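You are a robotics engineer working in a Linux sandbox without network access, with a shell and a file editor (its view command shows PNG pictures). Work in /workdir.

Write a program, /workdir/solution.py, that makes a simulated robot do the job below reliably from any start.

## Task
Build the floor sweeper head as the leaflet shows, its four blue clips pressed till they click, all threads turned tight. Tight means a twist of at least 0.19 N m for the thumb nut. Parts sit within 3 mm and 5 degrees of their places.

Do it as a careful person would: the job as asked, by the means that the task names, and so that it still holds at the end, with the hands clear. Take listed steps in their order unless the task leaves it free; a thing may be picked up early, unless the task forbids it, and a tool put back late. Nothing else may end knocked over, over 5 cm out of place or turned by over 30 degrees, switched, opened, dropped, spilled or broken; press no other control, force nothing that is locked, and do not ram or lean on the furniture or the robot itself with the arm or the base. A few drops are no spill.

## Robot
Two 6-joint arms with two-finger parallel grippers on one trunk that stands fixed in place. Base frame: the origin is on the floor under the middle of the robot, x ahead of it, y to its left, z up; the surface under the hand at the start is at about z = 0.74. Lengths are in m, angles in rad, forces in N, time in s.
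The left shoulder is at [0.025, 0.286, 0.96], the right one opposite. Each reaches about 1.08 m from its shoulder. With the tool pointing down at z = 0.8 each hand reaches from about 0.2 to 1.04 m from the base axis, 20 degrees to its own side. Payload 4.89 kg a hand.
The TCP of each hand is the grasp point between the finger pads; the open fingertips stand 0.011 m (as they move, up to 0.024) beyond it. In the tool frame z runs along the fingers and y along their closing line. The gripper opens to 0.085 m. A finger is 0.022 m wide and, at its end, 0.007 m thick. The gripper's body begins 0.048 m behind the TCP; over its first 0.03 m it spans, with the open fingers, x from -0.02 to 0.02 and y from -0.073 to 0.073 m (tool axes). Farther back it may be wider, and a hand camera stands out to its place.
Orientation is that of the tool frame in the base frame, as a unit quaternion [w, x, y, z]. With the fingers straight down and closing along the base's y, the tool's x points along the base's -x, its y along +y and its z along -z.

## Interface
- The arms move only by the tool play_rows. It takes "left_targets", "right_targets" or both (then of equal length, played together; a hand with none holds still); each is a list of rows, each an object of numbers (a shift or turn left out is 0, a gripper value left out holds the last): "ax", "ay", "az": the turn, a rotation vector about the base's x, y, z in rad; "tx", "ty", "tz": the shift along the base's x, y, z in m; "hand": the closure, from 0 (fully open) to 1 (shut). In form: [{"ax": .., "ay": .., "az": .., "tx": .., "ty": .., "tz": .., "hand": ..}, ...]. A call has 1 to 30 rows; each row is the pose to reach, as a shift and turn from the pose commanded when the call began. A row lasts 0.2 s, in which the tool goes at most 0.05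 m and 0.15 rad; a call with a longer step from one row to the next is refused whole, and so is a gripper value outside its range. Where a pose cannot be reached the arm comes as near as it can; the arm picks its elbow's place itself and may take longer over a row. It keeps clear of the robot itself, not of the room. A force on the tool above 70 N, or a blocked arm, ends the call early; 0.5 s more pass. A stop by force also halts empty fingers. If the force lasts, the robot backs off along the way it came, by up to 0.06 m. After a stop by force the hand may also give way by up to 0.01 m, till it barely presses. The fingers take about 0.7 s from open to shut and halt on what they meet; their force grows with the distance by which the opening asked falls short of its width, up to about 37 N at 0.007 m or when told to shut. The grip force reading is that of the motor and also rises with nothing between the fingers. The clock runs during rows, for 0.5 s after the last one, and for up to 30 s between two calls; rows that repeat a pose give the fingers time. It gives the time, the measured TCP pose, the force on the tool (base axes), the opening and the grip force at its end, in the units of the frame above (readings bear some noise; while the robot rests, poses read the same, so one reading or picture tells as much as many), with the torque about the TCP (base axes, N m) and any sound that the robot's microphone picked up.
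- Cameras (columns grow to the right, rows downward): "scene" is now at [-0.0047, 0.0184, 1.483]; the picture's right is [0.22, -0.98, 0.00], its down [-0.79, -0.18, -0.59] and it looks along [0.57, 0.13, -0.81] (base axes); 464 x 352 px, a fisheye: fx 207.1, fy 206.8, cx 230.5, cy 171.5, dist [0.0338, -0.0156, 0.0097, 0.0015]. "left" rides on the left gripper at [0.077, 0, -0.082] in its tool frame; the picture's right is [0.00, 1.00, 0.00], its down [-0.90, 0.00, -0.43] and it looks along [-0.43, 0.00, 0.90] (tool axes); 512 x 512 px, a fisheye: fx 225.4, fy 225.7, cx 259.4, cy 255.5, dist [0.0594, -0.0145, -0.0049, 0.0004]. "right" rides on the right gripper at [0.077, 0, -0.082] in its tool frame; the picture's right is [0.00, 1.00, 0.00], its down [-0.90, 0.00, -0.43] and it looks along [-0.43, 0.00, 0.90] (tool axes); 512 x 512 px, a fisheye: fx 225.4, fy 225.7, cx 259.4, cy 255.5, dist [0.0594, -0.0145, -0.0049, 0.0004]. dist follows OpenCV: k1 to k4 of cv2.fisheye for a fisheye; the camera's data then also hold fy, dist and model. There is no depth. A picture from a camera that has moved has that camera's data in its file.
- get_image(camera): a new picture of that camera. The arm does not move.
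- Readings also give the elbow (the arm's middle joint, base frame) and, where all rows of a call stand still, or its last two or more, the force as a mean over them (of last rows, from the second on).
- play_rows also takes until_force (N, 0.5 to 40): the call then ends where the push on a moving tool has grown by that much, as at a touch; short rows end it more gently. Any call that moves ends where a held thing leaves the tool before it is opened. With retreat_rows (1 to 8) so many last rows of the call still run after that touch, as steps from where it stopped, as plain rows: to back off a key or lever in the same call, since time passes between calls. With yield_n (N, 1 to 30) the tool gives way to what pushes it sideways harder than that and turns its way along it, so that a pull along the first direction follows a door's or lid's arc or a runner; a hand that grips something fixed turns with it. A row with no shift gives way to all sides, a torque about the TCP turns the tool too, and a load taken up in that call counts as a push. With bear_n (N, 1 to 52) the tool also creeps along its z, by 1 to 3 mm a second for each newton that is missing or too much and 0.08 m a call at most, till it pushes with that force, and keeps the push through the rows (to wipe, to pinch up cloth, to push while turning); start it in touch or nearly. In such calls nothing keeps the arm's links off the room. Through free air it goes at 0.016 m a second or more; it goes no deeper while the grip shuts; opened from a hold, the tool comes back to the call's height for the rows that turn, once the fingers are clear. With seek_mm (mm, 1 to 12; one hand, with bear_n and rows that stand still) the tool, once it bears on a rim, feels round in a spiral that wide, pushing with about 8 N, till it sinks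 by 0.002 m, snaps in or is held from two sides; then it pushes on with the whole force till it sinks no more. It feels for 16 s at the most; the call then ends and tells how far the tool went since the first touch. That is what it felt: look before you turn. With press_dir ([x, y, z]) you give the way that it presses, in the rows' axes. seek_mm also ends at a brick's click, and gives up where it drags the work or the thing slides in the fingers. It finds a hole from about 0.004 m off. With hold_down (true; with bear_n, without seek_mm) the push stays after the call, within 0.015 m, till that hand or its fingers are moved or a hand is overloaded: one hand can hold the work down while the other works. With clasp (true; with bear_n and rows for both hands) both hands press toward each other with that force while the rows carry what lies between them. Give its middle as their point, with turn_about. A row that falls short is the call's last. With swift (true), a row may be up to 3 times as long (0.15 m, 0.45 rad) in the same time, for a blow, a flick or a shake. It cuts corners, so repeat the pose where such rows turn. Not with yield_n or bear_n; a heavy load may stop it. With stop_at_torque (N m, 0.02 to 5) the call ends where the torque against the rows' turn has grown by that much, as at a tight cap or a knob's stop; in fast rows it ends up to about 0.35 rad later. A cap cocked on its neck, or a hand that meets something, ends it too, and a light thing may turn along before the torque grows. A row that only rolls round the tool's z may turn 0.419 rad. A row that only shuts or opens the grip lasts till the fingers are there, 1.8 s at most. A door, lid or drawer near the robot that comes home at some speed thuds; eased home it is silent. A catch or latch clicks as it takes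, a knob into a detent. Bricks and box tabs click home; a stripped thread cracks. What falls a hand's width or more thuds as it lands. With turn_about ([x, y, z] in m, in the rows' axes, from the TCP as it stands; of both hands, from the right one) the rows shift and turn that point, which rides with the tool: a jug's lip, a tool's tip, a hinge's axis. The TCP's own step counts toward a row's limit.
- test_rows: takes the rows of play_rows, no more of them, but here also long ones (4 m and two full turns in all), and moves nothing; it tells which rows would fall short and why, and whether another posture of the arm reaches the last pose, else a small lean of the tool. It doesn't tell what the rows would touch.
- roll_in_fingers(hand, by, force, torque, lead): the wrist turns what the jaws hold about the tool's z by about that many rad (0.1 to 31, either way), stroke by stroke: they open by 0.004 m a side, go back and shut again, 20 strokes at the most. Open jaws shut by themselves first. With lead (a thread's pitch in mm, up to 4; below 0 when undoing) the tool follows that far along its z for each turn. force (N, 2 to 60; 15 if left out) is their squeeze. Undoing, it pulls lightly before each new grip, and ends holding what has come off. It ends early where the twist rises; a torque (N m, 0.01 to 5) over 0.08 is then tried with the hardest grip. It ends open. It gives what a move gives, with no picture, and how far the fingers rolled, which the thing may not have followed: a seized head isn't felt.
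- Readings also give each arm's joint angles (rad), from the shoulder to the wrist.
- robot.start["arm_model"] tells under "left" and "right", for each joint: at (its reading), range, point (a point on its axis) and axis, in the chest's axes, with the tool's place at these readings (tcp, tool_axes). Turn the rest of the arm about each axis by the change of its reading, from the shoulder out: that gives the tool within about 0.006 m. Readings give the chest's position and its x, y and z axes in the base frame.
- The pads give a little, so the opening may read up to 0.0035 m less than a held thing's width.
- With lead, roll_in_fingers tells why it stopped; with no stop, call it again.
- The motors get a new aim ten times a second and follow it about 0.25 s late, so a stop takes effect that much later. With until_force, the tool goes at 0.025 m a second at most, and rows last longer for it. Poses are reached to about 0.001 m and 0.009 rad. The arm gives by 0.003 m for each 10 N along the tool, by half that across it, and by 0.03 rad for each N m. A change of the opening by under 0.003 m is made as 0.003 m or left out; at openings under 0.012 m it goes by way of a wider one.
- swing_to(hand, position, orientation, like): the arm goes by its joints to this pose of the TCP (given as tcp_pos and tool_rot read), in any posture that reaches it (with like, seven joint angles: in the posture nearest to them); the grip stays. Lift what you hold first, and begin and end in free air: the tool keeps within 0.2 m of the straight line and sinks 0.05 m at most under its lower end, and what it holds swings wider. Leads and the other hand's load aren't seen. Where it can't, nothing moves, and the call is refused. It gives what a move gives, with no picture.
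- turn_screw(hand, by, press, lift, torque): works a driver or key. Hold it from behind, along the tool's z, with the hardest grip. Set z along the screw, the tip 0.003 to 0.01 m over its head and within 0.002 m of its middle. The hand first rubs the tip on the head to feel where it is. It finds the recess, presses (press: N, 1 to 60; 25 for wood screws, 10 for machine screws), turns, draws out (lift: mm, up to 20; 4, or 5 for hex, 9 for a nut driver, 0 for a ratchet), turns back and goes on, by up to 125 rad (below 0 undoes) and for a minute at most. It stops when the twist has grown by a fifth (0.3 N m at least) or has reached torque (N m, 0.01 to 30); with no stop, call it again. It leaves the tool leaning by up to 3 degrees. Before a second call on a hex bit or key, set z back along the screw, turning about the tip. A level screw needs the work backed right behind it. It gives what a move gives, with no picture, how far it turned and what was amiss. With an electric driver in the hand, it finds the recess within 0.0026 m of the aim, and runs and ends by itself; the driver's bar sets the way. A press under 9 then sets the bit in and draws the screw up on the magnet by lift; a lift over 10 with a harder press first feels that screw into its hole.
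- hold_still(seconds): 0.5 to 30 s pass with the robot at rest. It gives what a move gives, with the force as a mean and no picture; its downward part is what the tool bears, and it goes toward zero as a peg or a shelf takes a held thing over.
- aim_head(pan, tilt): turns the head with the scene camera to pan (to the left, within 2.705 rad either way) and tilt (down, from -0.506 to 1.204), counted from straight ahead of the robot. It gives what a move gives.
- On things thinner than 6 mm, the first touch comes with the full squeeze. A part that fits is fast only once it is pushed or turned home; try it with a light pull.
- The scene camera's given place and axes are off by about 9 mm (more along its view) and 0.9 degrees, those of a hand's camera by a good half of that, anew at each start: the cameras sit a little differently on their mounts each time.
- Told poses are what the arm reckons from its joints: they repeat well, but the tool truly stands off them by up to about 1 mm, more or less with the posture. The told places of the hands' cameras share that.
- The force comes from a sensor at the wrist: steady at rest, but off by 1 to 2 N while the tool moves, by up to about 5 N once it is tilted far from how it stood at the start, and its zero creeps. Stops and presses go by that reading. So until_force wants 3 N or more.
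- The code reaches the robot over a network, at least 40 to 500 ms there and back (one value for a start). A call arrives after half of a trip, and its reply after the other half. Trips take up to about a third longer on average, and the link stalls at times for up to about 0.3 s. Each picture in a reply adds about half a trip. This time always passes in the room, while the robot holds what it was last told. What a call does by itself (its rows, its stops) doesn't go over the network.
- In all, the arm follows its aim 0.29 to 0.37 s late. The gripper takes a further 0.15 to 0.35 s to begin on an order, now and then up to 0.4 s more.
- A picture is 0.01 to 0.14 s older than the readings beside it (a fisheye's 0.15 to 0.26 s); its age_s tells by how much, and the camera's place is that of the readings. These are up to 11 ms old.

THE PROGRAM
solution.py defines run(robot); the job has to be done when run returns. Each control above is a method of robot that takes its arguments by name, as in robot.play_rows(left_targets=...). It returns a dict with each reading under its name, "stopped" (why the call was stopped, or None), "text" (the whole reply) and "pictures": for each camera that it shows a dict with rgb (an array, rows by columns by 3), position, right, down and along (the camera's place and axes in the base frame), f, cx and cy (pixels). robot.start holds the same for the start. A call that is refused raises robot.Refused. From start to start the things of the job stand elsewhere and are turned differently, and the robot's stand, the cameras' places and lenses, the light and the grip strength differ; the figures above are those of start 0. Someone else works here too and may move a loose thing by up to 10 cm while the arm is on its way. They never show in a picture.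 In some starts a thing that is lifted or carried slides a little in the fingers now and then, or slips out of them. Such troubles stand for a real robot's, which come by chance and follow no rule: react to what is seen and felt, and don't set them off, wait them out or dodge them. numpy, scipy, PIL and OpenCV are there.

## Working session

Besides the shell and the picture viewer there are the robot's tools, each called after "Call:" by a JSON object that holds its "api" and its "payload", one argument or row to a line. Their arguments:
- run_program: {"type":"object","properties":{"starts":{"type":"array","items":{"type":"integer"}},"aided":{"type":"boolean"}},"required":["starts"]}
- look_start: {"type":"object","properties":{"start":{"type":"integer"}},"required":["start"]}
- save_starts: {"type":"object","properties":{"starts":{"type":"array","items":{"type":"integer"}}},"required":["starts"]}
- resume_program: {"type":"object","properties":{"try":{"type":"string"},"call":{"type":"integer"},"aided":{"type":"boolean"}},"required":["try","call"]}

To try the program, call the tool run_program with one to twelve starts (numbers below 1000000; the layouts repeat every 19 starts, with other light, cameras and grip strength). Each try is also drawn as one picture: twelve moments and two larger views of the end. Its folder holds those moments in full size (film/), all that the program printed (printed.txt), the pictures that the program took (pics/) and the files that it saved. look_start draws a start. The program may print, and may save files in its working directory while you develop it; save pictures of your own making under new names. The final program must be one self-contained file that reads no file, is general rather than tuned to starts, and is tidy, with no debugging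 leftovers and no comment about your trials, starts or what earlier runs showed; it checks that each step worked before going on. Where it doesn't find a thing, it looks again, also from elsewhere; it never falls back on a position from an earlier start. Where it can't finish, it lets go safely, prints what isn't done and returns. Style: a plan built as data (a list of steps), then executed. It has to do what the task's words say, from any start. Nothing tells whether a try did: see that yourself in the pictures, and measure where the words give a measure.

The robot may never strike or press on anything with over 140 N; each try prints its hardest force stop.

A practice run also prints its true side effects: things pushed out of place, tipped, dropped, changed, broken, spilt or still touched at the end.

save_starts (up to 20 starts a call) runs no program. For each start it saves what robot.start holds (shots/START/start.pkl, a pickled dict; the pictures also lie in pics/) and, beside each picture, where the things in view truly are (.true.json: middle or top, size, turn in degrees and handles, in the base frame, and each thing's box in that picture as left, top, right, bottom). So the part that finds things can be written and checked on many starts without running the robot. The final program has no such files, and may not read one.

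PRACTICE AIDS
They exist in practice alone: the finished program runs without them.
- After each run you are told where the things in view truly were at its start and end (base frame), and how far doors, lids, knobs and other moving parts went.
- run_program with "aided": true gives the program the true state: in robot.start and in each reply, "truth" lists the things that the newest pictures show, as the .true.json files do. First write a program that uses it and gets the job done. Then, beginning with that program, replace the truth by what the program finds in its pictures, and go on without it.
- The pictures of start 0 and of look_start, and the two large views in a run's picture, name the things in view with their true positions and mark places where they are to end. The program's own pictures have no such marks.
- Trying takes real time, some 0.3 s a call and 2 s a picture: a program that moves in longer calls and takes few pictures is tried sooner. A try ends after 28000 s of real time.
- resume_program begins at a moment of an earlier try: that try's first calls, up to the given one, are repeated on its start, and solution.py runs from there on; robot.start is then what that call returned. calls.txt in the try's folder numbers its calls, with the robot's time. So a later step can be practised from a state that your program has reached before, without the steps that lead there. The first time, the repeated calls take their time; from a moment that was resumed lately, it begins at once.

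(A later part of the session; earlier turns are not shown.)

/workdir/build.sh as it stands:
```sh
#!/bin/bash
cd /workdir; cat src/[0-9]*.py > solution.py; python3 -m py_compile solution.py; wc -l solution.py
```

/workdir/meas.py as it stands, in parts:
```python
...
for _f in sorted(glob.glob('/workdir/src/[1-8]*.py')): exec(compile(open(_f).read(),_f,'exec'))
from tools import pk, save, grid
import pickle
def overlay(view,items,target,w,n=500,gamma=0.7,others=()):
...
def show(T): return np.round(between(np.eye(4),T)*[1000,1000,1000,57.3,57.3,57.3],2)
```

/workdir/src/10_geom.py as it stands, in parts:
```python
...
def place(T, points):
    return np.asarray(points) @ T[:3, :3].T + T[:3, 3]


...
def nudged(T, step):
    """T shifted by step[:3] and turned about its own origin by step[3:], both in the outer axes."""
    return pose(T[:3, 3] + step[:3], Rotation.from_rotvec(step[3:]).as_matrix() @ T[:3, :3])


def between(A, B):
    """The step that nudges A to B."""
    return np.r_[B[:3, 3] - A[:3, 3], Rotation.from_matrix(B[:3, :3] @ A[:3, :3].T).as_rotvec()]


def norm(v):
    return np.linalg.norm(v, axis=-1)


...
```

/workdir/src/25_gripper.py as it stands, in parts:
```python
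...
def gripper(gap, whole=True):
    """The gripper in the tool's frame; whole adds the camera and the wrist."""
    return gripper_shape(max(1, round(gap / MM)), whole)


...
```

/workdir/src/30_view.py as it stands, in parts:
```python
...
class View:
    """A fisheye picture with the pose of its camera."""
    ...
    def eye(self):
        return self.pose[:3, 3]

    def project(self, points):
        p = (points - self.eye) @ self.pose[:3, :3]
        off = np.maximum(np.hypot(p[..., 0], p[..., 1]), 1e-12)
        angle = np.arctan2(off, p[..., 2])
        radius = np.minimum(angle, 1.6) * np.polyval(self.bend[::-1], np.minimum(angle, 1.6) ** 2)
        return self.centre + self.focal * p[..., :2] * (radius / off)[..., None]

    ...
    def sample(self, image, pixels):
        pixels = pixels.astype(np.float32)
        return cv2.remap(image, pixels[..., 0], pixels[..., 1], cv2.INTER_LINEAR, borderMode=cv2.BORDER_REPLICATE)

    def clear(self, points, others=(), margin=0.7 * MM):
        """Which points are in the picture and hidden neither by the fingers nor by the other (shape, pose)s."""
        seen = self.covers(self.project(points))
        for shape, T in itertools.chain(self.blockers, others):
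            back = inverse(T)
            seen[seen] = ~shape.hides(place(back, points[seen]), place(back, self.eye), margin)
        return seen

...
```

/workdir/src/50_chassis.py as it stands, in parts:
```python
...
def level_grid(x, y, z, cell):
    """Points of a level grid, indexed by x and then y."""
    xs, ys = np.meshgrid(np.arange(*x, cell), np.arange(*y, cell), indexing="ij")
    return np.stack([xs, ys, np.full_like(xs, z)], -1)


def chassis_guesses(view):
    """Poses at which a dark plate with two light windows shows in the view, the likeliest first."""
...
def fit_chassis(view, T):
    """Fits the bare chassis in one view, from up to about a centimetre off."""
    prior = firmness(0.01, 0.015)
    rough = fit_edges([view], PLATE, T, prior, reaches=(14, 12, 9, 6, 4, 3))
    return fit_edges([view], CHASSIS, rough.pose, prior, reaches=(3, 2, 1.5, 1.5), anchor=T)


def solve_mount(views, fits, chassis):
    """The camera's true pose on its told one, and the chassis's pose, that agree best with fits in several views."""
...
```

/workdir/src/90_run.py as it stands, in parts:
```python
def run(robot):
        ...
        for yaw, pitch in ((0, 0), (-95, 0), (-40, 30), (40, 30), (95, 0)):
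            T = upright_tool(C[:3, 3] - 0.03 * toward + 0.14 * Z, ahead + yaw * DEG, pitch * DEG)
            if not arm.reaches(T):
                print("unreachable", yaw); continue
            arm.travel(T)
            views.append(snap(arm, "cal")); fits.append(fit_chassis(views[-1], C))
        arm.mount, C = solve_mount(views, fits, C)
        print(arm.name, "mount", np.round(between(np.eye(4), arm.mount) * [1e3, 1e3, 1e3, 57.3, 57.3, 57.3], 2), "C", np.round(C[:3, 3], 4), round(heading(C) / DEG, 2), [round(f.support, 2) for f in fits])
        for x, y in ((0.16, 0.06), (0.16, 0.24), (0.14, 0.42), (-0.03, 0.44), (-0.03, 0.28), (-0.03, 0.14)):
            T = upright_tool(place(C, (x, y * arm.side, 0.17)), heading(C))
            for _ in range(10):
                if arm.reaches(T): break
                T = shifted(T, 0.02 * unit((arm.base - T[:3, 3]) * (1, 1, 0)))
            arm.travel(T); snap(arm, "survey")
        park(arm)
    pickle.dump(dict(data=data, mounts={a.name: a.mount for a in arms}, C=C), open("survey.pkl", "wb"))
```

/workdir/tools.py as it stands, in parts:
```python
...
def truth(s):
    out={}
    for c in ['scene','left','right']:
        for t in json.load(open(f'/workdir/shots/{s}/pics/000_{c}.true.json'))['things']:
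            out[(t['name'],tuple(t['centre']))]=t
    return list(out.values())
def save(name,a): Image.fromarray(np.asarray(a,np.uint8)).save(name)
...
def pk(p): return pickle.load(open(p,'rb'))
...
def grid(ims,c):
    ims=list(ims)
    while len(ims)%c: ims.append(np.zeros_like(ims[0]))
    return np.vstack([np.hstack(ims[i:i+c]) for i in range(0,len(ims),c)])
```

```bash
cd /workdir && cat > v1.py <<'EOF'
from meas import *
import sys
d=pk(sys.argv[1]+'/survey.pkl')
ims=[e['pic']['rgb'] for e in d['data'] if e['tag']=='survey']
save('tmp/a.png',grid([cv2.resize(i,(400,400),interpolation=cv2.INTER_AREA) for i in ims],4))
print([ (e['arm'],np.round(e['tool'][:3,3],3).tolist()) for e in d['data'] if e['tag']=='survey'])
EOF
python v1.py runs/005_start0; cat runs/005_start0/printed.txt; tail -5 runs/005_start0/calls.txt
```

```text
[('left', [0.891, 0.104, 0.92]), ('left', [0.891, 0.284, 0.92]), ('left', [0.872, 0.464, 0.92]), ('left', [0.701, 0.484, 0.92]), ('left', [0.701, 0.324, 0.92]), ('left', [0.701, 0.184, 0.92]), ('right', [0.854, -0.034, 0.92]), ('right', [0.891, -0.197, 0.92]), ('right', [0.87, -0.377, 0.92]), ('right', [0.7, -0.396, 0.919]), ('right', [0.7, -0.236, 0.919]), ('right', [0.7, -0.096, 0.92])]
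chassis [0.72929851 0.03936178 0.75113161] [np.float64(0.57), np.float64(0.56), np.float64(0.57)]
left mount [2.69 1.45 1.01 0.09 0.29 0.17] C [0.7308 0.0444 0.75  ] -0.14 [np.float64(0.56), np.float64(0.55), np.float64(0.53), np.float64(0.58), np.float64(0.55)]
right mount [-6.67  2.41 -8.22  0.12  0.21  0.12] C [0.731  0.0441 0.7498] -0.11 [np.float64(0.45), np.float64(0.46), np.float64(0.5), np.float64(0.46), np.float64(0.48)]
45 85.6 s play_rows
46 86.1 s get_image
47 88.4 s play_rows
48 88.8 s get_image
49 92.7 s play_rows
```

View /workdir/tmp/a.png

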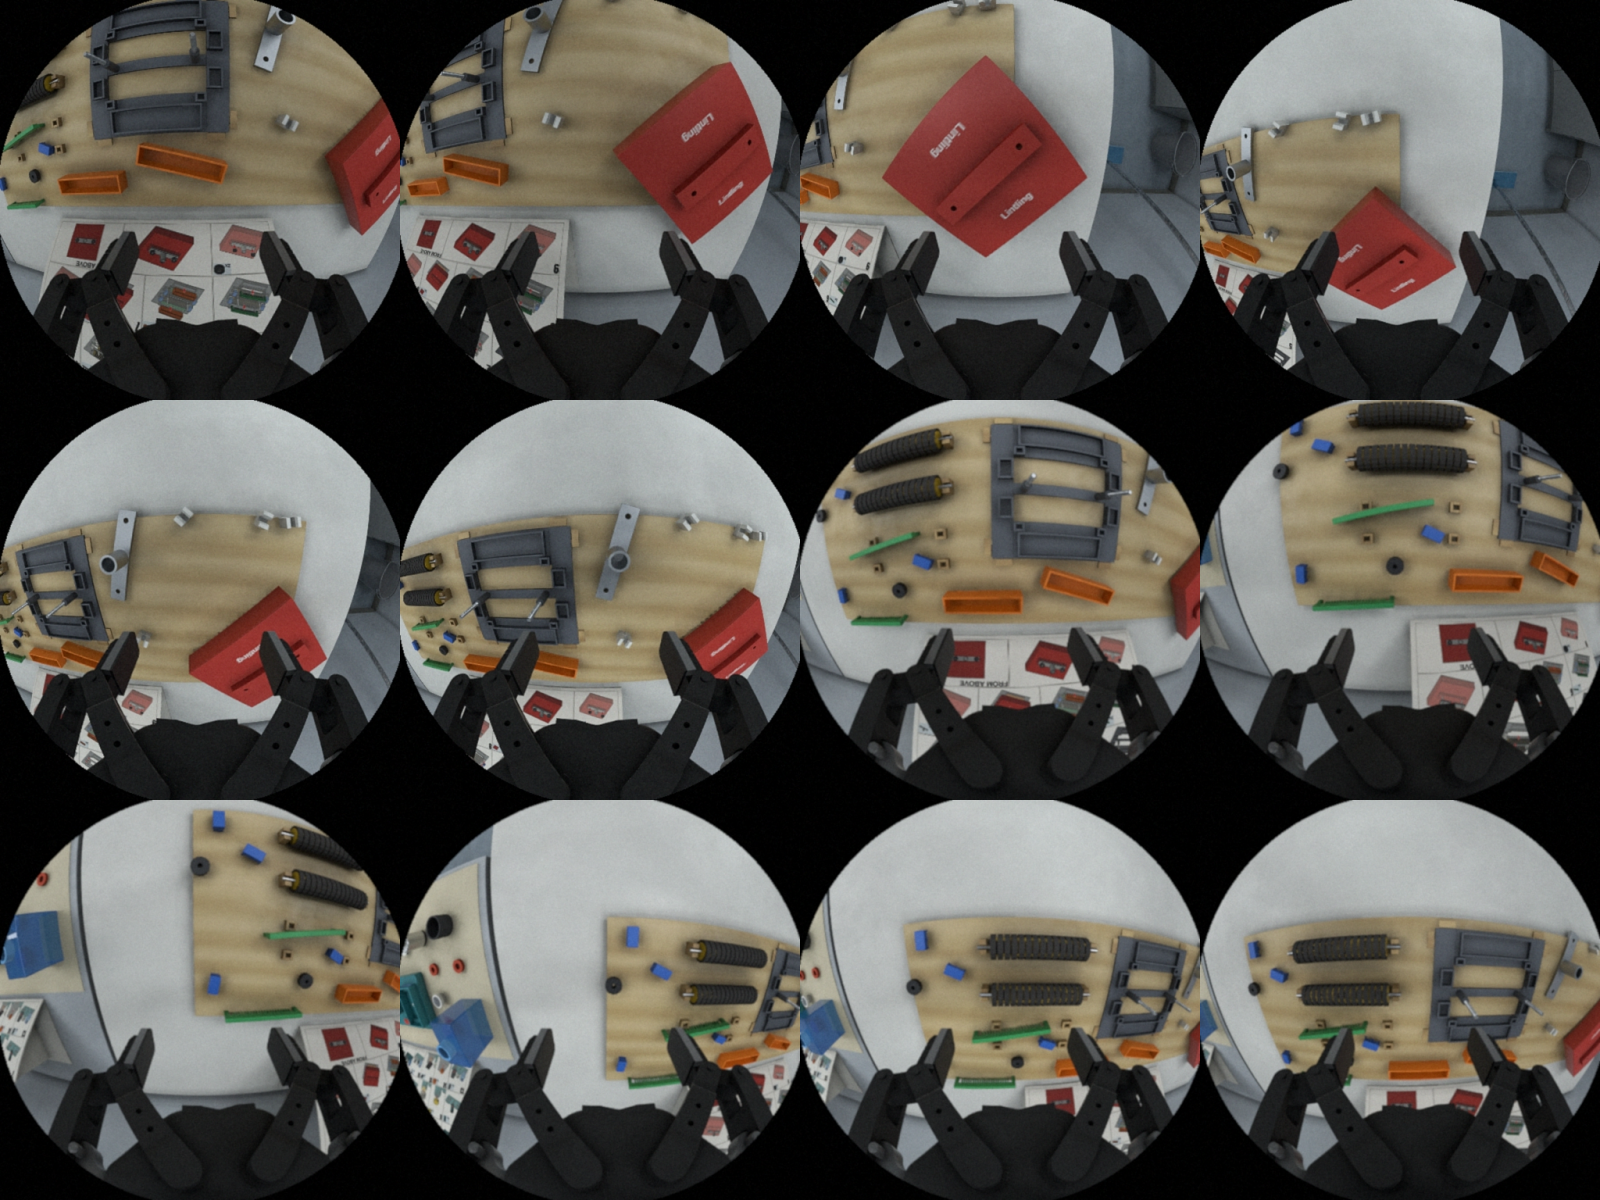

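```bash
cd /workdir && sed -i 's/(-0.03, 0.44), (-0.03, 0.28), (-0.03, 0.14)/(0.02, 0.44), (0.02, 0.28), (0.02, 0.14)/' src/90_run.py && ./build.sh
```

```text
593 solution.py
```

Call:
{"api": "run_program", "payload": {
  "starts": [3,4,8,9,11,13,14,17],
  "aided": true
}}

```text
start 3: the program ran to its end; ended at 81 s after 49 calls; force stops 0; side effects: none; picture: runs/006_start3/film.png
truly, at the start (base frame, m): bearing block middle [0.475, 0.292, 0.763], turned -25.0 degrees; bearing block middle [0.515, 0.144, 0.763], turned 161.0 degrees; bearing block middle [0.533, 0.181, 0.763], turned -113.0 degrees; bearing block middle [0.532, 0.241, 0.763], turned 170.0 degrees; brush roller middle [0.506, -0.241, 0.77], turned -90.0 degrees; roller comb middle [0.641, -0.241, 0.765], turned -90.0 degrees; dust box middle [0.746, 0.034, 0.764], turned -90.0 degrees; brush roller middle [0.576, -0.241, 0.77], turned -90.0 degrees; roller comb middle [0.686, -0.241, 0.765], turned -90.0 degrees; dust box middle [0.799, -0.344, 0.764], turned 37.0 degrees; sweeper hood middle [0.653, 0.391, 0.779], turned 98.0 degrees; pole bracket middle [0.595, 0.192, 0.774], turned 92.0 degrees; bearing clip middle [0.478, -0.437, 0.758], turned 168.0 degrees; bearing clip middle [0.633, -0.405, 0.758], turned -135.0 degrees; bearing clip middle [0.512, -0.386, 0.758], turned 139.0 degrees; bearing clip middle [0.762, -0.238, 0.758], turned 163.0 degrees
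truly, at the end (base frame, m): bearing block middle [0.475, 0.292, 0.763], turned -25.0 degrees; bearing block middle [0.515, 0.144, 0.763], turned 161.0 degrees; bearing block middle [0.533, 0.181, 0.763], turned -113.0 degrees; bearing block middle [0.532, 0.241, 0.763], turned 170.0 degrees; brush roller middle [0.506, -0.241, 0.77], turned -90.0 degrees; roller comb middle [0.641, -0.241, 0.765], turned -90.0 degrees; dust box middle [0.746, 0.034, 0.764], turned -90.0 degrees; brush roller middle [0.576, -0.241, 0.77], turned -90.0 degrees; roller comb middle [0.686, -0.241, 0.765], turned -90.0 degrees; dust box middle [0.799, -0.344, 0.764], turned 37.0 degrees; sweeper hood middle [0.653, 0.391, 0.779], turned 98.0 degrees; pole bracket middle [0.595, 0.192, 0.774], turned 92.0 degrees; bearing clip middle [0.478, -0.437, 0.758], turned 168.0 degrees; bearing clip middle [0.633, -0.405, 0.758], turned -135.0 degrees; bearing clip middle [0.512, -0.386, 0.758], turned 139.0 degrees; bearing clip middle [0.762, -0.238, 0.758], turned 163.0 degrees
chassis [ 0.57959792 -0.00379874  0.75485329] [np.float64(0.48), np.float64(0.48), np.float64(0.48)]
left mount [-2.3  -1.24  6.05 -0.05  0.02 -0.04] C [ 0.5813 -0.0057  0.7499] 0.04 [np.float64(0.5), np.float64(0.52), np.float64(0.5), np.float64(0.53), np.float64(0.5)]
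right mount [ 0.81  3.19 11.96  0.14  0.19 -0.2 ] C [ 0.5805 -0.0052  0.7506] 0.03 [np.float64(0.52), np.float64(0.54), np.float64(0.53), np.float64(0.28), np.float64(0.52)]

start 4: the program ran to its end; ended at 74 s after 49 calls; force stops 0; side effects: none; picture: runs/006_start4/film.png
truly, at the start (base frame, m): bearing block middle [0.55, 0.292, 0.763], turned 39.0 degrees; bearing block middle [0.579, 0.397, 0.763], turned 150.0 degrees; bearing block middle [0.602, 0.558, 0.763], turned 43.0 degrees; bearing block middle [0.52, 0.368, 0.763], turned -85.0 degrees; brush roller middle [0.556, -0.091, 0.77], turned -90.0 degrees; roller comb middle [0.691, -0.091, 0.765], turned -90.0 degrees; dust box middle [0.796, 0.184, 0.764], turned -90.0 degrees; brush roller middle [0.626, -0.091, 0.77], turned -90.0 degrees; roller comb middle [0.742, 0.088, 0.768], turned 70.0 degrees; dust box middle [0.796, 0.029, 0.764], turned -90.0 degrees; sweeper hood middle [0.753, 0.508, 0.779], turned 171.0 degrees; pole bracket middle [0.736, 0.319, 0.774], turned 0.0 degrees; bearing clip middle [0.551, -0.259, 0.758], turned 101.0 degrees; bearing clip middle [0.669, -0.275, 0.758], turned 179.0 degrees; bearing clip middle [0.747, 0.016, 0.758], turned -176.0 degrees; bearing clip middle [0.748, -0.293, 0.758], turned 21.0 degrees
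truly, at the end (base frame, m): bearing block middle [0.55, 0.292, 0.763], turned 39.0 degrees; bearing block middle [0.579, 0.397, 0.763], turned 150.0 degrees; bearing block middle [0.602, 0.558, 0.763], turned 43.0 degrees; bearing block middle [0.52, 0.368, 0.763], turned -85.0 degrees; brush roller middle [0.556, -0.091, 0.77], turned -90.0 degrees; roller comb middle [0.691, -0.091, 0.765], turned -90.0 degrees; dust box middle [0.796, 0.184, 0.764], turned -90.0 degrees; brush roller middle [0.626, -0.091, 0.77], turned -90.0 degrees; roller comb middle [0.742, 0.088, 0.768], turned 70.0 degrees; dust box middle [0.796, 0.029, 0.764], turned -90.0 degrees; sweeper hood middle [0.753, 0.508, 0.779], turned 171.0 degrees; pole bracket middle [0.736, 0.319, 0.774], turned 0.0 degrees; bearing clip middle [0.551, -0.259, 0.758], turned 101.0 degrees; bearing clip middle [0.669, -0.275, 0.758], turned 179.0 degrees; bearing clip middle [0.747, 0.016, 0.758], turned -176.0 degrees; bearing clip middle [0.748, -0.293, 0.758], turned 21.0 degrees
chassis [0.63057067 0.14619474 0.74436038] [np.float64(0.6), np.float64(0.6), np.float64(0.6)]
left mount [-2.63  3.95 -4.1   0.09  0.21 -0.23] C [0.6317 0.1447 0.75  ] -0.04 [np.float64(0.61), np.float64(0.63), np.float64(0.59), np.float64(0.61), np.float64(0.59)]
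right mount [ 2.32 -0.39 17.22  0.46 -0.24 -0.39] C [0.6313 0.1445 0.7505] -0.14 [np.float64(0.45), np.float64(0.45), np.float64(0.46), np.float64(0.24), np.float64(0.47)]

start 8: the program ran to its end; ended at 72 s after 49 calls; force stops 0; side effects: none; picture: runs/006_start8/film.png
truly, at the start (base frame, m): bearing block middle [0.781, 0.35, 0.763], turned 74.0 degrees; bearing block middle [0.632, 0.304, 0.763], turned 4.0 degrees; bearing block middle [0.566, 0.329, 0.763], turned -176.0 degrees; bearing block middle [0.506, 0.253, 0.763], turned -101.0 degrees; brush roller middle [0.506, -0.141, 0.77], turned -90.0 degrees; roller comb middle [0.612, -0.148, 0.765], turned 87.0 degrees; dust box middle [0.746, 0.134, 0.764], turned -90.0 degrees; brush roller middle [0.576, -0.141, 0.77], turned -90.0 degrees; roller comb middle [0.559, -0.242, 0.765], turned 179.0 degrees; dust box middle [0.746, -0.021, 0.764], turned -90.0 degrees; sweeper hood middle [0.696, 0.508, 0.779], turned -83.0 degrees; pole bracket middle [0.498, 0.446, 0.774], turned -35.0 degrees; bearing clip middle [0.592, -0.317, 0.758], turned 67.0 degrees; bearing clip middle [0.735, -0.25, 0.758], turned 117.0 degrees; bearing clip middle [0.711, -0.155, 0.758], turned -98.0 degrees; bearing clip middle [0.649, -0.24, 0.758], turned -172.0 degrees
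truly, at the end (base frame, m): bearing block middle [0.781, 0.35, 0.763], turned 74.0 degrees; bearing block middle [0.632, 0.304, 0.763], turned 4.0 degrees; bearing block middle [0.566, 0.329, 0.763], turned -176.0 degrees; bearing block middle [0.506, 0.253, 0.763], turned -101.0 degrees; brush roller middle [0.506, -0.141, 0.77], turned -90.0 degrees; roller comb middle [0.612, -0.148, 0.765], turned 87.0 degrees; dust box middle [0.746, 0.134, 0.764], turned -90.0 degrees; brush roller middle [0.576, -0.141, 0.77], turned -90.0 degrees; roller comb middle [0.559, -0.242, 0.765], turned 179.0 degrees; dust box middle [0.746, -0.021, 0.764], turned -90.0 degrees; sweeper hood middle [0.696, 0.508, 0.779], turned -83.0 degrees; pole bracket middle [0.498, 0.446, 0.774], turned -35.0 degrees; bearing clip middle [0.592, -0.317, 0.758], turned 67.0 degrees; bearing clip middle [0.735, -0.25, 0.758], turned 117.0 degrees; bearing clip middle [0.711, -0.155, 0.758], turned -98.0 degrees; bearing clip middle [0.649, -0.24, 0.758], turned -172.0 degrees
chassis [0.58166922 0.09040943 0.75626493] [np.float64(0.6), np.float64(0.6), np.float64(0.6)]
left mount [ 3.   -2.92  5.23  0.05  0.12 -0.32] C [0.5816 0.094  0.7499] 0.03 [np.float64(0.59), np.float64(0.6), np.float64(0.58), np.float64(0.59), np.float64(0.6)]
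right mount [-3.01  3.08 -4.84  0.08 -0.26 -0.18] C [0.5807 0.0946 0.7497] 0.13 [np.float64(0.53), np.float64(0.55), np.float64(0.57), np.float64(0.57), np.float64(0.56)]

start 9: the program ran to its end; ended at 80 s after 49 calls; force stops 0; side effects: none; picture: runs/006_start9/film.png
truly, at the start (base frame, m): bearing block middle [0.717, 0.176, 0.763], turned 155.0 degrees; bearing block middle [0.525, 0.34, 0.763], turned -117.0 degrees; bearing block middle [0.475, 0.518, 0.763], turned 137.0 degrees; bearing block middle [0.559, 0.297, 0.763], turned 59.0 degrees; brush roller middle [0.506, -0.141, 0.77], turned -90.0 degrees; roller comb middle [0.641, -0.141, 0.765], turned -90.0 degrees; dust box middle [0.518, 0.237, 0.764], turned 178.0 degrees; brush roller middle [0.576, -0.141, 0.77], turned -90.0 degrees; roller comb middle [0.659, -0.086, 0.765], turned 83.0 degrees; dust box middle [0.719, 0.083, 0.764], turned 99.0 degrees; sweeper hood middle [0.657, 0.499, 0.779], turned -108.0 degrees; pole bracket middle [0.686, 0.269, 0.774], turned 0.0 degrees; bearing clip middle [0.678, -0.227, 0.758], turned 159.0 degrees; bearing clip middle [0.624, -0.363, 0.748], turned -150.0 degrees; bearing clip middle [0.455, -0.353, 0.748], turned -133.0 degrees; bearing clip middle [0.515, -0.335, 0.758], turned 9.0 degrees
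truly, at the end (base frame, m): bearing block middle [0.717, 0.176, 0.763], turned 155.0 degrees; bearing block middle [0.525, 0.34, 0.763], turned -117.0 degrees; bearing block middle [0.475, 0.518, 0.763], turned 137.0 degrees; bearing block middle [0.559, 0.297, 0.763], turned 59.0 degrees; brush roller middle [0.506, -0.141, 0.77], turned -90.0 degrees; roller comb middle [0.641, -0.141, 0.765], turned -90.0 degrees; dust box middle [0.518, 0.237, 0.764], turned 178.0 degrees; brush roller middle [0.576, -0.141, 0.77], turned -90.0 degrees; roller comb middle [0.659, -0.086, 0.765], turned 83.0 degrees; dust box middle [0.719, 0.083, 0.764], turned 99.0 degrees; sweeper hood middle [0.657, 0.499, 0.779], turned -108.0 degrees; pole bracket middle [0.686, 0.269, 0.774], turned 0.0 degrees; bearing clip middle [0.678, -0.227, 0.758], turned 159.0 degrees; bearing clip middle [0.624, -0.363, 0.748], turned -150.0 degrees; bearing clip middle [0.455, -0.353, 0.748], turned -133.0 degrees; bearing clip middle [0.515, -0.335, 0.758], turned 9.0 degrees
chassis [0.57859225 0.09404734 0.7536126 ] [np.float64(0.51), np.float64(0.5), np.float64(0.5)]
left mount [ 1.96  0.86  5.02  0.2  -0.26 -0.14] C [0.5806 0.0944 0.75  ] -0.04 [np.float64(0.52), np.float64(0.53), np.float64(0.5), np.float64(0.52), np.float64(0.5)]
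right mount [ 3.72  0.81 -5.35  0.08  0.28 -0.14] C [0.5806 0.0942 0.7498] 0.09 [np.float64(0.55), np.float64(0.55), np.float64(0.58), np.float64(0.57), np.float64(0.56)]

start 11: the program ran to its end; ended at 71 s after 49 calls; force stops 0; side effects: none; picture: runs/006_start11/film.png
truly, at the start (base frame, m): bearing block middle [0.49, 0.474, 0.763], turned 71.0 degrees; bearing block middle [0.542, 0.443, 0.763], turned 80.0 degrees; bearing block middle [0.49, 0.396, 0.763], turned -93.0 degrees; bearing block middle [0.66, 0.193, 0.763], turned 152.0 degrees; brush roller middle [0.506, -0.191, 0.77], turned -90.0 degrees; roller comb middle [0.574, -0.402, 0.753], turned -43.0 degrees; dust box middle [0.478, 0.228, 0.764], turned 168.0 degrees; brush roller middle [0.576, -0.191, 0.77], turned -90.0 degrees; roller comb middle [0.617, -0.204, 0.765], turned 82.0 degrees; dust box middle [0.746, -0.071, 0.764], turned -90.0 degrees; sweeper hood middle [0.721, 0.447, 0.777], turned 89.0 degrees; pole bracket middle [0.476, 0.279, 0.774], turned 173.0 degrees; bearing clip middle [0.477, -0.301, 0.758], turned 78.0 degrees; bearing clip middle [0.619, -0.309, 0.758], turned -98.0 degrees; bearing clip middle [0.491, -0.362, 0.758], turned -27.0 degrees; bearing clip middle [0.783, -0.204, 0.758], turned 71.0 degrees
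truly, at the end (base frame, m): bearing block middle [0.49, 0.474, 0.763], turned 71.0 degrees; bearing block middle [0.542, 0.443, 0.763], turned 80.0 degrees; bearing block middle [0.49, 0.396, 0.763], turned -93.0 degrees; bearing block middle [0.66, 0.193, 0.763], turned 152.0 degrees; brush roller middle [0.506, -0.191, 0.77], turned -90.0 degrees; roller comb middle [0.574, -0.402, 0.753], turned -43.0 degrees; dust box middle [0.478, 0.228, 0.764], turned 168.0 degrees; brush roller middle [0.576, -0.191, 0.77], turned -90.0 degrees; roller comb middle [0.617, -0.204, 0.765], turned 82.0 degrees; dust box middle [0.746, -0.071, 0.764], turned -90.0 degrees; sweeper hood middle [0.721, 0.447, 0.777], turned 89.0 degrees; pole bracket middle [0.476, 0.279, 0.774], turned 173.0 degrees; bearing clip middle [0.477, -0.301, 0.758], turned 78.0 degrees; bearing clip middle [0.619, -0.309, 0.758], turned -98.0 degrees; bearing clip middle [0.491, -0.362, 0.758], turned -27.0 degrees; bearing clip middle [0.783, -0.204, 0.758], turned 71.0 degrees
chassis [0.58113798 0.04175839 0.73783062] [np.float64(0.55), np.float64(0.55), np.float64(0.55)]
left mount [  1.61   3.22 -11.98  -0.27   0.27  -0.06] C [0.5808 0.045  0.7499] 0.07 [np.float64(0.54), np.float64(0.53), np.float64(0.54), np.float64(0.56), np.float64(0.53)]
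right mount [ 0.94  3.66  6.86 -0.21 -0.16  0.05] C [0.5803 0.0446 0.7498] 0.16 [np.float64(0.49), np.float64(0.5), np.float64(0.52), np.float64(0.49), np.float64(0.51)]

start 13: the program ran to its end; ended at 78 s after 49 calls; force stops 0; side effects: none; picture: runs/006_start13/film.png
truly, at the start (base frame, m): bearing block middle [0.765, 0.284, 0.763], turned 11.0 degrees; bearing block middle [0.535, 0.396, 0.763], turned 85.0 degrees; bearing block middle [0.574, 0.251, 0.763], turned 12.0 degrees; bearing block middle [0.476, 0.235, 0.763], turned -160.0 degrees; brush roller middle [0.506, -0.141, 0.77], turned -90.0 degrees; roller comb middle [0.645, -0.097, 0.77], turned 100.0 degrees; dust box middle [0.746, 0.134, 0.764], turned -90.0 degrees; brush roller middle [0.576, -0.141, 0.77], turned -90.0 degrees; roller comb middle [0.735, -0.304, 0.754], turned -59.0 degrees; dust box middle [0.732, 0.009, 0.764], turned 121.0 degrees; sweeper hood middle [0.714, 0.472, 0.779], turned -162.0 degrees; pole bracket middle [0.686, 0.269, 0.774], turned 0.0 degrees; bearing clip middle [0.731, -0.225, 0.758], turned -35.0 degrees; bearing clip middle [0.492, -0.369, 0.748], turned -90.0 degrees; bearing clip middle [0.609, -0.368, 0.748], turned 14.0 degrees; bearing clip middle [0.795, -0.147, 0.758], turned -94.0 degrees
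truly, at the end (base frame, m): bearing block middle [0.765, 0.284, 0.763], turned 11.0 degrees; bearing block middle [0.535, 0.396, 0.763], turned 85.0 degrees; bearing block middle [0.574, 0.251, 0.763], turned 12.0 degrees; bearing block middle [0.476, 0.235, 0.763], turned -160.0 degrees; brush roller middle [0.506, -0.141, 0.77], turned -90.0 degrees; roller comb middle [0.645, -0.097, 0.77], turned 100.0 degrees; dust box middle [0.746, 0.134, 0.764], turned -90.0 degrees; brush roller middle [0.576, -0.141, 0.77], turned -90.0 degrees; roller comb middle [0.735, -0.304, 0.754], turned -59.0 degrees; dust box middle [0.732, 0.009, 0.764], turned 121.0 degrees; sweeper hood middle [0.714, 0.472, 0.779], turned -162.0 degrees; pole bracket middle [0.686, 0.269, 0.774], turned 0.0 degrees; bearing clip middle [0.731, -0.225, 0.758], turned -35.0 degrees; bearing clip middle [0.492, -0.369, 0.748], turned -90.0 degrees; bearing clip middle [0.609, -0.368, 0.748], turned 14.0 degrees; bearing clip middle [0.795, -0.147, 0.758], turned -94.0 degrees
chassis [0.58206121 0.09492426 0.75806905] [np.float64(0.57), np.float64(0.57), np.float64(0.58)]
left mount [-2.63  0.01  8.53  0.86  0.29  0.27] C [0.5813 0.0946 0.7498] -0.05 [np.float64(0.59), np.float64(0.6), np.float64(0.58), np.float64(0.59), np.float64(0.58)]
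right mount [ 7.4   5.07 -1.33 -0.27 -0.37  0.3 ] C [0.5804 0.095  0.75  ] 0.16 [np.float64(0.53), np.float64(0.55), np.float64(0.57), np.float64(0.56), np.float64(0.57)]

start 14: the program ran to its end; ended at 80 s after 49 calls; force stops 0; side effects: none; picture: runs/006_start14/film.png
truly, at the start (base frame, m): bearing block middle [0.634, 0.385, 0.763], turned 45.0 degrees; bearing block middle [0.636, 0.457, 0.763], turned 170.0 degrees; bearing block middle [0.641, 0.505, 0.763], turned 110.0 degrees; bearing block middle [0.647, 0.347, 0.763], turned 23.0 degrees; brush roller middle [0.606, -0.141, 0.77], turned -90.0 degrees; roller comb middle [0.854, -0.342, 0.754], turned 60.0 degrees; dust box middle [0.838, 0.19, 0.764], turned -75.0 degrees; brush roller middle [0.676, -0.141, 0.77], turned -90.0 degrees; roller comb middle [0.786, -0.141, 0.765], turned -90.0 degrees; dust box middle [0.846, -0.021, 0.764], turned -90.0 degrees; sweeper hood middle [0.814, 0.458, 0.779], turned 22.0 degrees; pole bracket middle [0.786, 0.269, 0.774], turned 0.0 degrees; bearing clip middle [0.592, -0.32, 0.758], turned 22.0 degrees; bearing clip middle [0.718, -0.317, 0.758], turned 18.0 degrees; bearing clip middle [0.675, -0.302, 0.758], turned 57.0 degrees; bearing clip middle [0.883, -0.161, 0.758], turned -24.0 degrees
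truly, at the end (base frame, m): bearing block middle [0.634, 0.385, 0.763], turned 45.0 degrees; bearing block middle [0.636, 0.457, 0.763], turned 170.0 degrees; bearing block middle [0.641, 0.505, 0.763], turned 110.0 degrees; bearing block middle [0.647, 0.347, 0.763], turned 23.0 degrees; brush roller middle [0.606, -0.141, 0.77], turned -90.0 degrees; roller comb middle [0.854, -0.342, 0.754], turned 60.0 degrees; dust box middle [0.838, 0.19, 0.764], turned -75.0 degrees; brush roller middle [0.676, -0.141, 0.77], turned -90.0 degrees; roller comb middle [0.786, -0.141, 0.765], turned -90.0 degrees; dust box middle [0.846, -0.021, 0.764], turned -90.0 degrees; sweeper hood middle [0.814, 0.458, 0.779], turned 22.0 degrees; pole bracket middle [0.786, 0.269, 0.774], turned 0.0 degrees; bearing clip middle [0.718, -0.317, 0.758], turned 18.0 degrees; bearing clip middle [0.675, -0.302, 0.758], turned 57.0 degrees; bearing clip middle [0.883, -0.161, 0.758], turned -24.0 degrees; thumb nut middle [0.916, -0.224, 0.747], turned 154.0 degrees
chassis [0.68144288 0.09928076 0.74551657] [np.float64(0.48), np.float64(0.48), np.float64(0.48)]
left mount [-1.73  3.94 -3.06  0.41 -0.48  0.05] C [0.6818 0.0945 0.7495] 0.16 [np.float64(0.48), np.float64(0.51), np.float64(0.46), np.float64(0.51), np.float64(0.47)]
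right mount [-0.16  3.34 -1.81  0.21 -0.45  0.04] C [0.6812 0.0958 0.75  ] 0.02 [np.float64(0.56), np.float64(0.56), np.float64(0.61), np.float64(0.57), np.float64(0.57)]

start 17: the program ran to its end; ended at 75 s after 49 calls; force stops 0; side effects: none; picture: runs/006_start17/film.png
truly, at the start (base frame, m): bearing block middle [0.571, 0.274, 0.763], turned -89.0 degrees; bearing block middle [0.467, 0.267, 0.763], turned -104.0 degrees; bearing block middle [0.506, 0.348, 0.763], turned -80.0 degrees; bearing block middle [0.473, 0.4, 0.763], turned -19.0 degrees; brush roller middle [0.506, -0.141, 0.77], turned -90.0 degrees; roller comb middle [0.641, -0.141, 0.765], turned -90.0 degrees; dust box middle [0.746, 0.134, 0.764], turned -90.0 degrees; brush roller middle [0.576, -0.141, 0.77], turned -90.0 degrees; roller comb middle [0.686, -0.141, 0.765], turned -90.0 degrees; dust box middle [0.731, 0.013, 0.764], turned 109.0 degrees; sweeper hood middle [0.729, 0.481, 0.777], turned 103.0 degrees; pole bracket middle [0.686, 0.269, 0.774], turned 0.0 degrees; bearing clip middle [0.471, -0.303, 0.758], turned 52.0 degrees; bearing clip middle [0.674, -0.331, 0.758], turned 132.0 degrees; bearing clip middle [0.626, -0.244, 0.758], turned 46.0 degrees; bearing clip middle [0.769, -0.259, 0.758], turned 139.0 degrees
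truly, at the end (base frame, m): bearing block middle [0.571, 0.274, 0.763], turned -89.0 degrees; bearing block middle [0.467, 0.267, 0.763], turned -104.0 degrees; bearing block middle [0.506, 0.348, 0.763], turned -80.0 degrees; bearing block middle [0.473, 0.4, 0.763], turned -19.0 degrees; brush roller middle [0.506, -0.141, 0.77], turned -90.0 degrees; roller comb middle [0.641, -0.141, 0.765], turned -90.0 degrees; dust box middle [0.746, 0.134, 0.764], turned -90.0 degrees; brush roller middle [0.576, -0.141, 0.77], turned -90.0 degrees; roller comb middle [0.686, -0.141, 0.765], turned -90.0 degrees; dust box middle [0.731, 0.013, 0.764], turned 109.0 degrees; sweeper hood middle [0.729, 0.481, 0.777], turned 103.0 degrees; pole bracket middle [0.686, 0.269, 0.774], turned 0.0 degrees; bearing clip middle [0.471, -0.303, 0.758], turned 52.0 degrees; bearing clip middle [0.674, -0.331, 0.758], turned 132.0 degrees; bearing clip middle [0.626, -0.244, 0.758], turned 46.0 degrees; bearing clip middle [0.769, -0.259, 0.758], turned 139.0 degrees
chassis [0.57444725 0.09511027 0.75713115] [np.float64(0.56), np.float64(0.56), np.float64(0.56)]
left mount [-0.1  -0.13  8.73 -0.43 -0.39  0.16] C [0.5808 0.0938 0.7498] 0.05 [np.float64(0.59), np.float64(0.6), np.float64(0.57), np.float64(0.59), np.float64(0.56)]
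right mount [-3.98 15.99 -3.98 -0.07  0.2   0.34] C [0.581  0.0936 0.767 ] -0.16 [np.float64(0.48), np.float64(0.48), np.float64(0.18), np.float64(0.26), np.float64(0.5)]
```

```bash
cd /workdir && cat >> src/50_chassis.py <<'EOF'


def find_chassis(view):
    return max((fit_chassis(view, T) for T in chassis_guesses(view)), key=lambda fit: fit.support)


def calibrate(views):
    """The camera's mount, the chassis's pose and the support in the median view, from several views of it."""
    fits = [find_chassis(views[0])]
    mount, chassis = solve_mount(views[:1], fits, fits[0].pose)
    for _ in range(2):
        for view in views:
            view.pose = view.told @ mount
        fits = [fit_chassis(view, chassis) for view in views]
        bar = 0.75 * max(fit.support for fit in fits)
        good = [(view, fit) for view, fit in zip(views, fits) if fit.support >= bar]
        mount, chassis = solve_mount(*zip(*good), chassis)
    return mount, chassis, np.median([fit.support for fit in fits])
EOF
cat > prep.py <<'EOF'
from meas import *
import sys,time,os
def views_of(d,tags,mounts=None,arm=None):
    out=[]
    for e in d['data']:
        if e['tag'] in tags and arm in (None,e['arm']):
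            v=View(e['pic'],mounts[e['arm']] if mounts else np.eye(4)); v.blockers=[(gripper(e['gap'],whole=False),e['tool'])]; v.arm=e['arm']; out.append(v)
    return out
if __name__=='__main__':
  for p in sorted(glob.glob('runs/00[5-9]_start*/survey.pkl')):
    s=int(p.split('start')[1].split('/')[0])
    if os.path.exists(f'tmp/sv{s}.pkl'): continue
    d=pk(p); Cs=[]
    for arm in ('left','right'):
        t=time.time()
        M,C,sup=calibrate(views_of(d,['cal'],arm=arm)); d['mounts'][arm]=M; Cs.append(C)
        print(s,arm,show(M),show(C),round(sup,2),round(time.time()-t,1))
    d['C']=nudged(Cs[0],between(*Cs)/2)
    pickle.dump(d,open(f'tmp/sv{s}.pkl','wb'))
EOF
python prep.py
```

```text
0 left [2.67 1.47 1.01 0.1  0.3  0.18] [ 7.3079e+02  4.4390e+01  7.5002e+02 -0.0000e+00 -0.0000e+00 -1.4000e-01] 0.55 3.1
0 right [-6.71  2.45 -8.22  0.13  0.22  0.13] [ 7.3098e+02  4.4120e+01  7.4983e+02  0.0000e+00 -0.0000e+00 -1.1000e-01] 0.46 2.5
1 left [-0.87 -4.42 -1.57  0.39  0.08  0.06] [ 5.8066e+02  1.4424e+02  7.4977e+02 -0.0000e+00 -0.0000e+00  8.0000e-02] 0.45 2.1
1 right [ 2.78 -0.5   0.38 -0.01 -0.46  0.03] [ 5.8100e+02  1.4474e+02  7.4986e+02 -0.0000e+00 -0.0000e+00  1.5000e-01] 0.58 2.6
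11 left [  1.59   3.19 -11.99  -0.28   0.27  -0.06] [ 5.8079e+02  4.4960e+01  7.4987e+02 -0.0000e+00  0.0000e+00  7.0000e-02] 0.54 2.6
11 right [ 0.93  3.6   6.86 -0.23 -0.16  0.04] [5.8031e+02 4.4550e+01 7.4982e+02 0.0000e+00 0.0000e+00 1.7000e-01] 0.5 2.0
13 left [-2.68  0.13  8.53  0.89  0.3   0.28] [ 5.8129e+02  9.4640e+01  7.4986e+02  0.0000e+00  0.0000e+00 -6.0000e-02] 0.59 2.1
13 right [ 7.42  5.02 -1.33 -0.28 -0.37  0.3 ] [ 5.8037e+02  9.5020e+01  7.4997e+02  0.0000e+00 -0.0000e+00  1.7000e-01] 0.56 2.6
14 left [-1.66  4.02 -3.05  0.44 -0.5   0.05] [ 6.8178e+02  9.4520e+01  7.4951e+02 -0.0000e+00 -0.0000e+00  1.6000e-01] 0.48 2.6
14 right [-0.12  3.39 -1.82  0.22 -0.45  0.04] [6.8115e+02 9.5770e+01 7.4997e+02 0.0000e+00 0.0000e+00 2.0000e-02] 0.57 2.5
17 left [-0.07 -0.19  8.73 -0.44 -0.4   0.16] [ 5.8079e+02  9.3850e+01  7.4976e+02 -0.0000e+00 -0.0000e+00  4.0000e-02] 0.59 2.5
17 right [-4.    8.08 12.52 -0.13  0.26  0.1 ] [ 5.8089e+02  9.3660e+01  7.4928e+02 -0.0000e+00 -0.0000e+00  1.0000e-01] 0.48 2.6
3 left [-2.3  -1.23  6.06 -0.05  0.02 -0.04] [ 5.8134e+02 -5.6600e+00  7.4993e+02 -0.0000e+00 -0.0000e+00  4.0000e-02] 0.5 2.4
3 right [ 0.8   2.99 12.56  0.16  0.21 -0.32] [ 5.8057e+02 -5.3100e+00  7.5011e+02  0.0000e+00 -0.0000e+00  1.6000e-01] 0.52 2.4
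4 left [-2.65  3.99 -4.1   0.1   0.22 -0.24] [ 6.3173e+02  1.4471e+02  7.5001e+02  0.0000e+00 -0.0000e+00 -3.0000e-02] 0.61 2.5
4 right [ 2.37 -0.5  17.81  0.5  -0.27 -0.36] [ 6.3145e+02  1.4433e+02  7.5002e+02  0.0000e+00 -0.0000e+00 -1.8000e-01] 0.45 2.6
8 left [ 2.99 -2.92  5.23  0.05  0.12 -0.33] [ 5.8158e+02  9.3990e+01  7.4994e+02 -0.0000e+00  1.0000e-02  3.0000e-02] 0.6 2.1
8 right [-2.98  3.09 -4.85  0.08 -0.27 -0.19] [5.8071e+02 9.4550e+01 7.4973e+02 0.0000e+00 0.0000e+00 1.4000e-01] 0.56 2.1
9 left [ 1.99  0.89  5.03  0.21 -0.27 -0.14] [ 5.8065e+02  9.4420e+01  7.5002e+02 -0.0000e+00 -0.0000e+00 -4.0000e-02] 0.52 2.2
9 right [ 3.7   0.82 -5.35  0.09  0.29 -0.15] [ 5.8064e+02  9.4160e+01  7.4976e+02 -0.0000e+00  0.0000e+00  1.0000e-01] 0.56 2.4
```

```bash
cd /workdir && sed -i 's/^from tools import pk, save, grid/from tools import pk, save, grid\nnp.set_printoptions(suppress=True,linewidth=200,legacy="1.25")/' meas.py && cat > col.py <<'EOF'
from prep import *
def truths(d):
    out={}
    for e in d['data']:
        tr=e['truth']; tr=tr['things'] if isinstance(tr,dict) else tr
        for t in tr or []: out[(t['name'],tuple(t['centre']))]=t
    return list(out.values())
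if __name__=='__main__':
  for p in sorted(glob.glob('tmp/sv*.pkl')):
    d=pk(p); C=d['C']; T=truths(d)
    if p.endswith('sv0.pkl'): print(T[0], len(T))
    for arm in ('left','right'):
        V=views_of(d,['survey','cal'],d['mounts'],arm)
        def col(P):
            out=[]
            for v in V:
                ok=v.clear(P)&(norm(P-v.eye)<0.4)
                if ok.sum()>0.3*len(P): out.append(np.median(v.sample(v.rgb,v.project(P[ok])[None])[0],0))
            return np.array(out).reshape(-1,3)
        tab=col(place(C,level_grid((-0.2,-0.14),(-0.2,0.2),-0.01,0.01).reshape(-1,3)))
        wood=col(place(C,level_grid((-0.11,0.2),(-0.4,0.4),0,0.01).reshape(-1,3)))
        w=np.median(tab,0)
        s=f"{p[4:8]} {arm[0]} tab {w.round()} sd {tab[:,1].std():.0f} wood {(np.median(wood,0)/w).round(2)}"
        for name,dz,off in (('bearing block',.013,.0075),('bearing clip',.008,0),('roller comb',.015,0),('dust box',-.011,0),('sweeper hood',.028,0),('thumb nut',.0075,.008)):
            cs=[]
            for t in T:
                if t['name']==name:
                    a=np.radians(t.get('turn_deg',t.get('turn',0)))+np.pi/2
                    cs+=list(col(np.array([t['centre']])+[off*np.cos(a),off*np.sin(a),dz]))
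            s+=f" {name.split()[1]} {(np.median(cs,0)/w).round(2) if cs else None}"
        print(s)
EOF
python col.py
```

```text
{'name': 'bearing block', 'centre': [0.622, 0.408, 0.763], 'size': [0.014, 0.022, 0.026], 'yaw': 70.0, 'tilt': 0, 'foot_top_z': [0.75, 0.776]} 18
sv0. l tab [165. 171. 171.] sd 6 wood [0.73 0.61 0.48] block [0.93 0.93 0.93] clip [0.28 0.48 0.88] comb [0.4  0.74 0.47] box [0.74 0.36 0.12] hood [0.8  0.29 0.26] nut [0.29 0.28 0.31]
sv0. r tab [166. 170. 170.] sd 9 wood [0.76 0.62 0.49] block [0.97 0.95 0.93] clip [0.32 0.53 0.97] comb [0.39 0.77 0.5 ] box [0.85 0.42 0.13] hood None nut [0.28 0.27 0.3 ]
sv1. l tab [167. 163. 153.] sd 5 wood [0.79 0.66 0.51] block [1.04 1.04 1.05] clip [0.34 0.5  0.87] comb None box [0.76 0.37 0.09] hood [0.85 0.3  0.27] nut [0.24 0.24 0.25]
sv1. r tab [187. 180. 161.] sd 5 wood [0.73 0.6  0.48] block [0.93 0.93 0.92] clip [0.27 0.47 0.87] comb [0.35 0.71 0.44] box [0.8 0.4 0.1] hood None nut [0.25 0.25 0.26]
sv11 l tab [157. 156. 148.] sd 8 wood [0.8  0.68 0.52] block [0.9  0.86 0.72] clip None comb [0.4  0.72 0.45] box [0.81 0.41 0.15] hood [0.8  0.27 0.25] nut [0.24 0.25 0.26]
sv11 r tab [173. 171. 158.] sd 7 wood [0.79 0.67 0.5 ] block [0.95 0.95 0.94] clip [0.32 0.52 0.96] comb [0.39 0.77 0.49] box [0.79 0.39 0.11] hood None nut [0.24 0.25 0.26]
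sv13 l tab [178. 178. 172.] sd 6 wood [0.74 0.6  0.48] block [0.98 0.97 0.98] clip [0.3  0.5  0.92] comb [0.4  0.77 0.48] box [0.76 0.38 0.13] hood [0.8  0.28 0.26] nut None
sv13 r tab [172. 176. 177.] sd 11 wood [0.72 0.61 0.49] block [0.85 0.85 0.84] clip [0.27 0.45 0.86] comb [0.33 0.7  0.43] box [0.83 0.41 0.14] hood None nut [0.25 0.26 0.28]
sv14 l tab [187. 193. 192.] sd 9 wood [0.76 0.62 0.49] block [0.98 0.97 0.97] clip None comb [0.48 0.78 0.51] box [0.79 0.4  0.12] hood [0.82 0.3  0.28] nut None
sv14 r tab [186. 183. 175.] sd 5 wood [0.77 0.63 0.51] block None clip [0.33 0.53 0.92] comb [0.35 0.75 0.47] box [0.84 0.42 0.12] hood None nut [0.22 0.22 0.24]
sv17 l tab [175. 173. 164.] sd 7 wood [0.75 0.61 0.49] block [0.85 0.76 0.63] clip None comb [0.45 0.77 0.5 ] box [0.79 0.39 0.11] hood [0.82 0.28 0.25] nut None
sv17 r tab [179. 177. 167.] sd 8 wood [0.7  0.59 0.47] block [0.86 0.81 0.73] clip [0.3  0.48 0.9 ] comb [0.37 0.74 0.46] box [0.8  0.4  0.13] hood None nut [0.27 0.27 0.29]
sv3. l tab [166. 168. 165.] sd 11 wood [0.74 0.63 0.5 ] block [0.96 0.97 0.97] clip [0.28 0.47 0.88] comb [0.4  0.73 0.49] box [0.73 0.37 0.11] hood [0.85 0.31 0.3 ] nut None
sv3. r tab [165. 172. 173.] sd 9 wood [0.7  0.6  0.48] block [0.8 0.8 0.8] clip [0.28 0.47 0.86] comb [0.32 0.7  0.44] box [0.79 0.39 0.12] hood None nut [0.23 0.23 0.25]
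sv4. l tab [178. 184. 179.] sd 13 wood [0.71 0.58 0.48] block [0.85 0.82 0.79] clip [0.32 0.48 0.78] comb [0.6  0.56 0.41] box [0.75 0.38 0.12] hood [0.8  0.29 0.26] nut None
sv4. r tab [165. 167. 157.] sd 3 wood [0.71 0.58 0.47] block [0.96 0.94 0.86] clip [0.29 0.48 0.89] comb [0.41 0.7  0.44] box [0.79 0.39 0.11] hood None nut [0.28 0.29 0.29]
sv8. l tab [158. 163. 159.] sd 4 wood [0.78 0.66 0.5 ] block [1.03 1.02 1.  ] clip [0.32 0.51 0.92] comb [0.41 0.75 0.51] box [0.74 0.37 0.1 ] hood [0.82 0.29 0.26] nut None
sv8. r tab [190. 189. 182.] sd 10 wood [0.73 0.61 0.48] block [0.89 0.86 0.82] clip [0.27 0.48 0.89] comb [0.38 0.77 0.5 ] box [0.77 0.38 0.12] hood None nut [0.23 0.24 0.24]
sv9. l tab [167. 167. 161.] sd 8 wood [0.69 0.56 0.45] block [0.89 0.79 0.66] clip None comb [0.38 0.71 0.46] box [0.74 0.38 0.14] hood [0.84 0.31 0.3 ] nut None
sv9. r tab [174. 180. 179.] sd 10 wood [0.68 0.58 0.46] block [0.9  0.89 0.86] clip [0.29 0.48 0.85] comb [0.33 0.7  0.44] box [0.71 0.36 0.1 ] hood None nut [0.25 0.25 0.27]
```

```bash
cd /workdir && cat > v2.py <<'EOF'
from col import *
d=pk('tmp/sv8.pkl'); C=d['C']
V=views_of(d,['survey','cal'],d['mounts'],'right')
ims=[]
for tgt,w in (((0.08,-0.297,0.005),0.09),((-0.04,-0.315,0.01),0.12),((0.1,-0.1,0.0),0.1)):
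    P=place(C,tgt)
    vs=[v for v in V if v.clear(P[None],margin=0.008)[0]]
    vs.sort(key=lambda v:norm(v.eye-P))
    ims+=[overlay(v,[],P,w,380) for v in vs[:4]]
save('tmp/a.png',grid(ims,4))
for s in range(19):
    import tools
    print(s,[(t['name'].split()[-1],t['tilt']) for t in tools.truth(s) if t['tilt']], [(t['name'].split()[-1],t['foot_top_z'][0]) for t in tools.truth(s) if abs(t['foot_top_z'][0]-0.75)>0.0015 and 'roller'!=t['name'].split()[-1]])
EOF
python v2.py
```

```text
0 [('roller', 11), ('roller', 11), ('hood', 4)] [('hood', 0.74)]
1 [('roller', 11), ('comb', 5), ('roller', 11), ('comb', 95)] [('comb', 0.74), ('comb', 0.74)]
2 [('roller', 11), ('roller', 11)] [('clip', 0.74)]
3 [('roller', 11), ('roller', 11), ('box', 11)] [('box', 0.74)]
4 [('roller', 11), ('roller', 11), ('comb', 177), ('clip', 180)] []
5 [('roller', 11), ('roller', 11)] [('clip', 0.74)]
6 [('roller', 11), ('comb', 2), ('roller', 11), ('hood', 5)] [('comb', 0.745), ('hood', 0.74), ('clip', 0.74)]
7 [('roller', 11), ('comb', 1), ('roller', 11)] []
8 [('roller', 11), ('roller', 11)] []
9 [('roller', 11), ('roller', 11), ('clip', 90)] [('clip', 0.74), ('clip', 0.74)]
10 [('roller', 11), ('roller', 11), ('hood', 4)] [('hood', 0.74), ('clip', 0.74)]
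11 [('roller', 11), ('comb', 97), ('roller', 11), ('hood', 3)] [('comb', 0.74), ('hood', 0.74)]
12 [('roller', 11), ('comb', 5), ('roller', 11)] [('comb', 0.74)]
13 [('roller', 11), ('comb', 5), ('roller', 11), ('comb', 90)] [('clip', 0.74), ('clip', 0.74)]
14 [('roller', 11), ('comb', 90), ('roller', 11)] []
15 [('roller', 11), ('roller', 11), ('comb', 98)] [('comb', 0.74)]
16 [('roller', 11), ('comb', 2), ('roller', 11)] [('comb', 0.745), ('clip', 0.74)]
17 [('roller', 11), ('roller', 11), ('hood', 3)] [('hood', 0.74)]
18 [('roller', 11), ('comb', 3), ('roller', 11), ('comb', 5), ('hood', 4)] [('comb', 0.745), ('hood', 0.74), ('clip', 0.74)]
```

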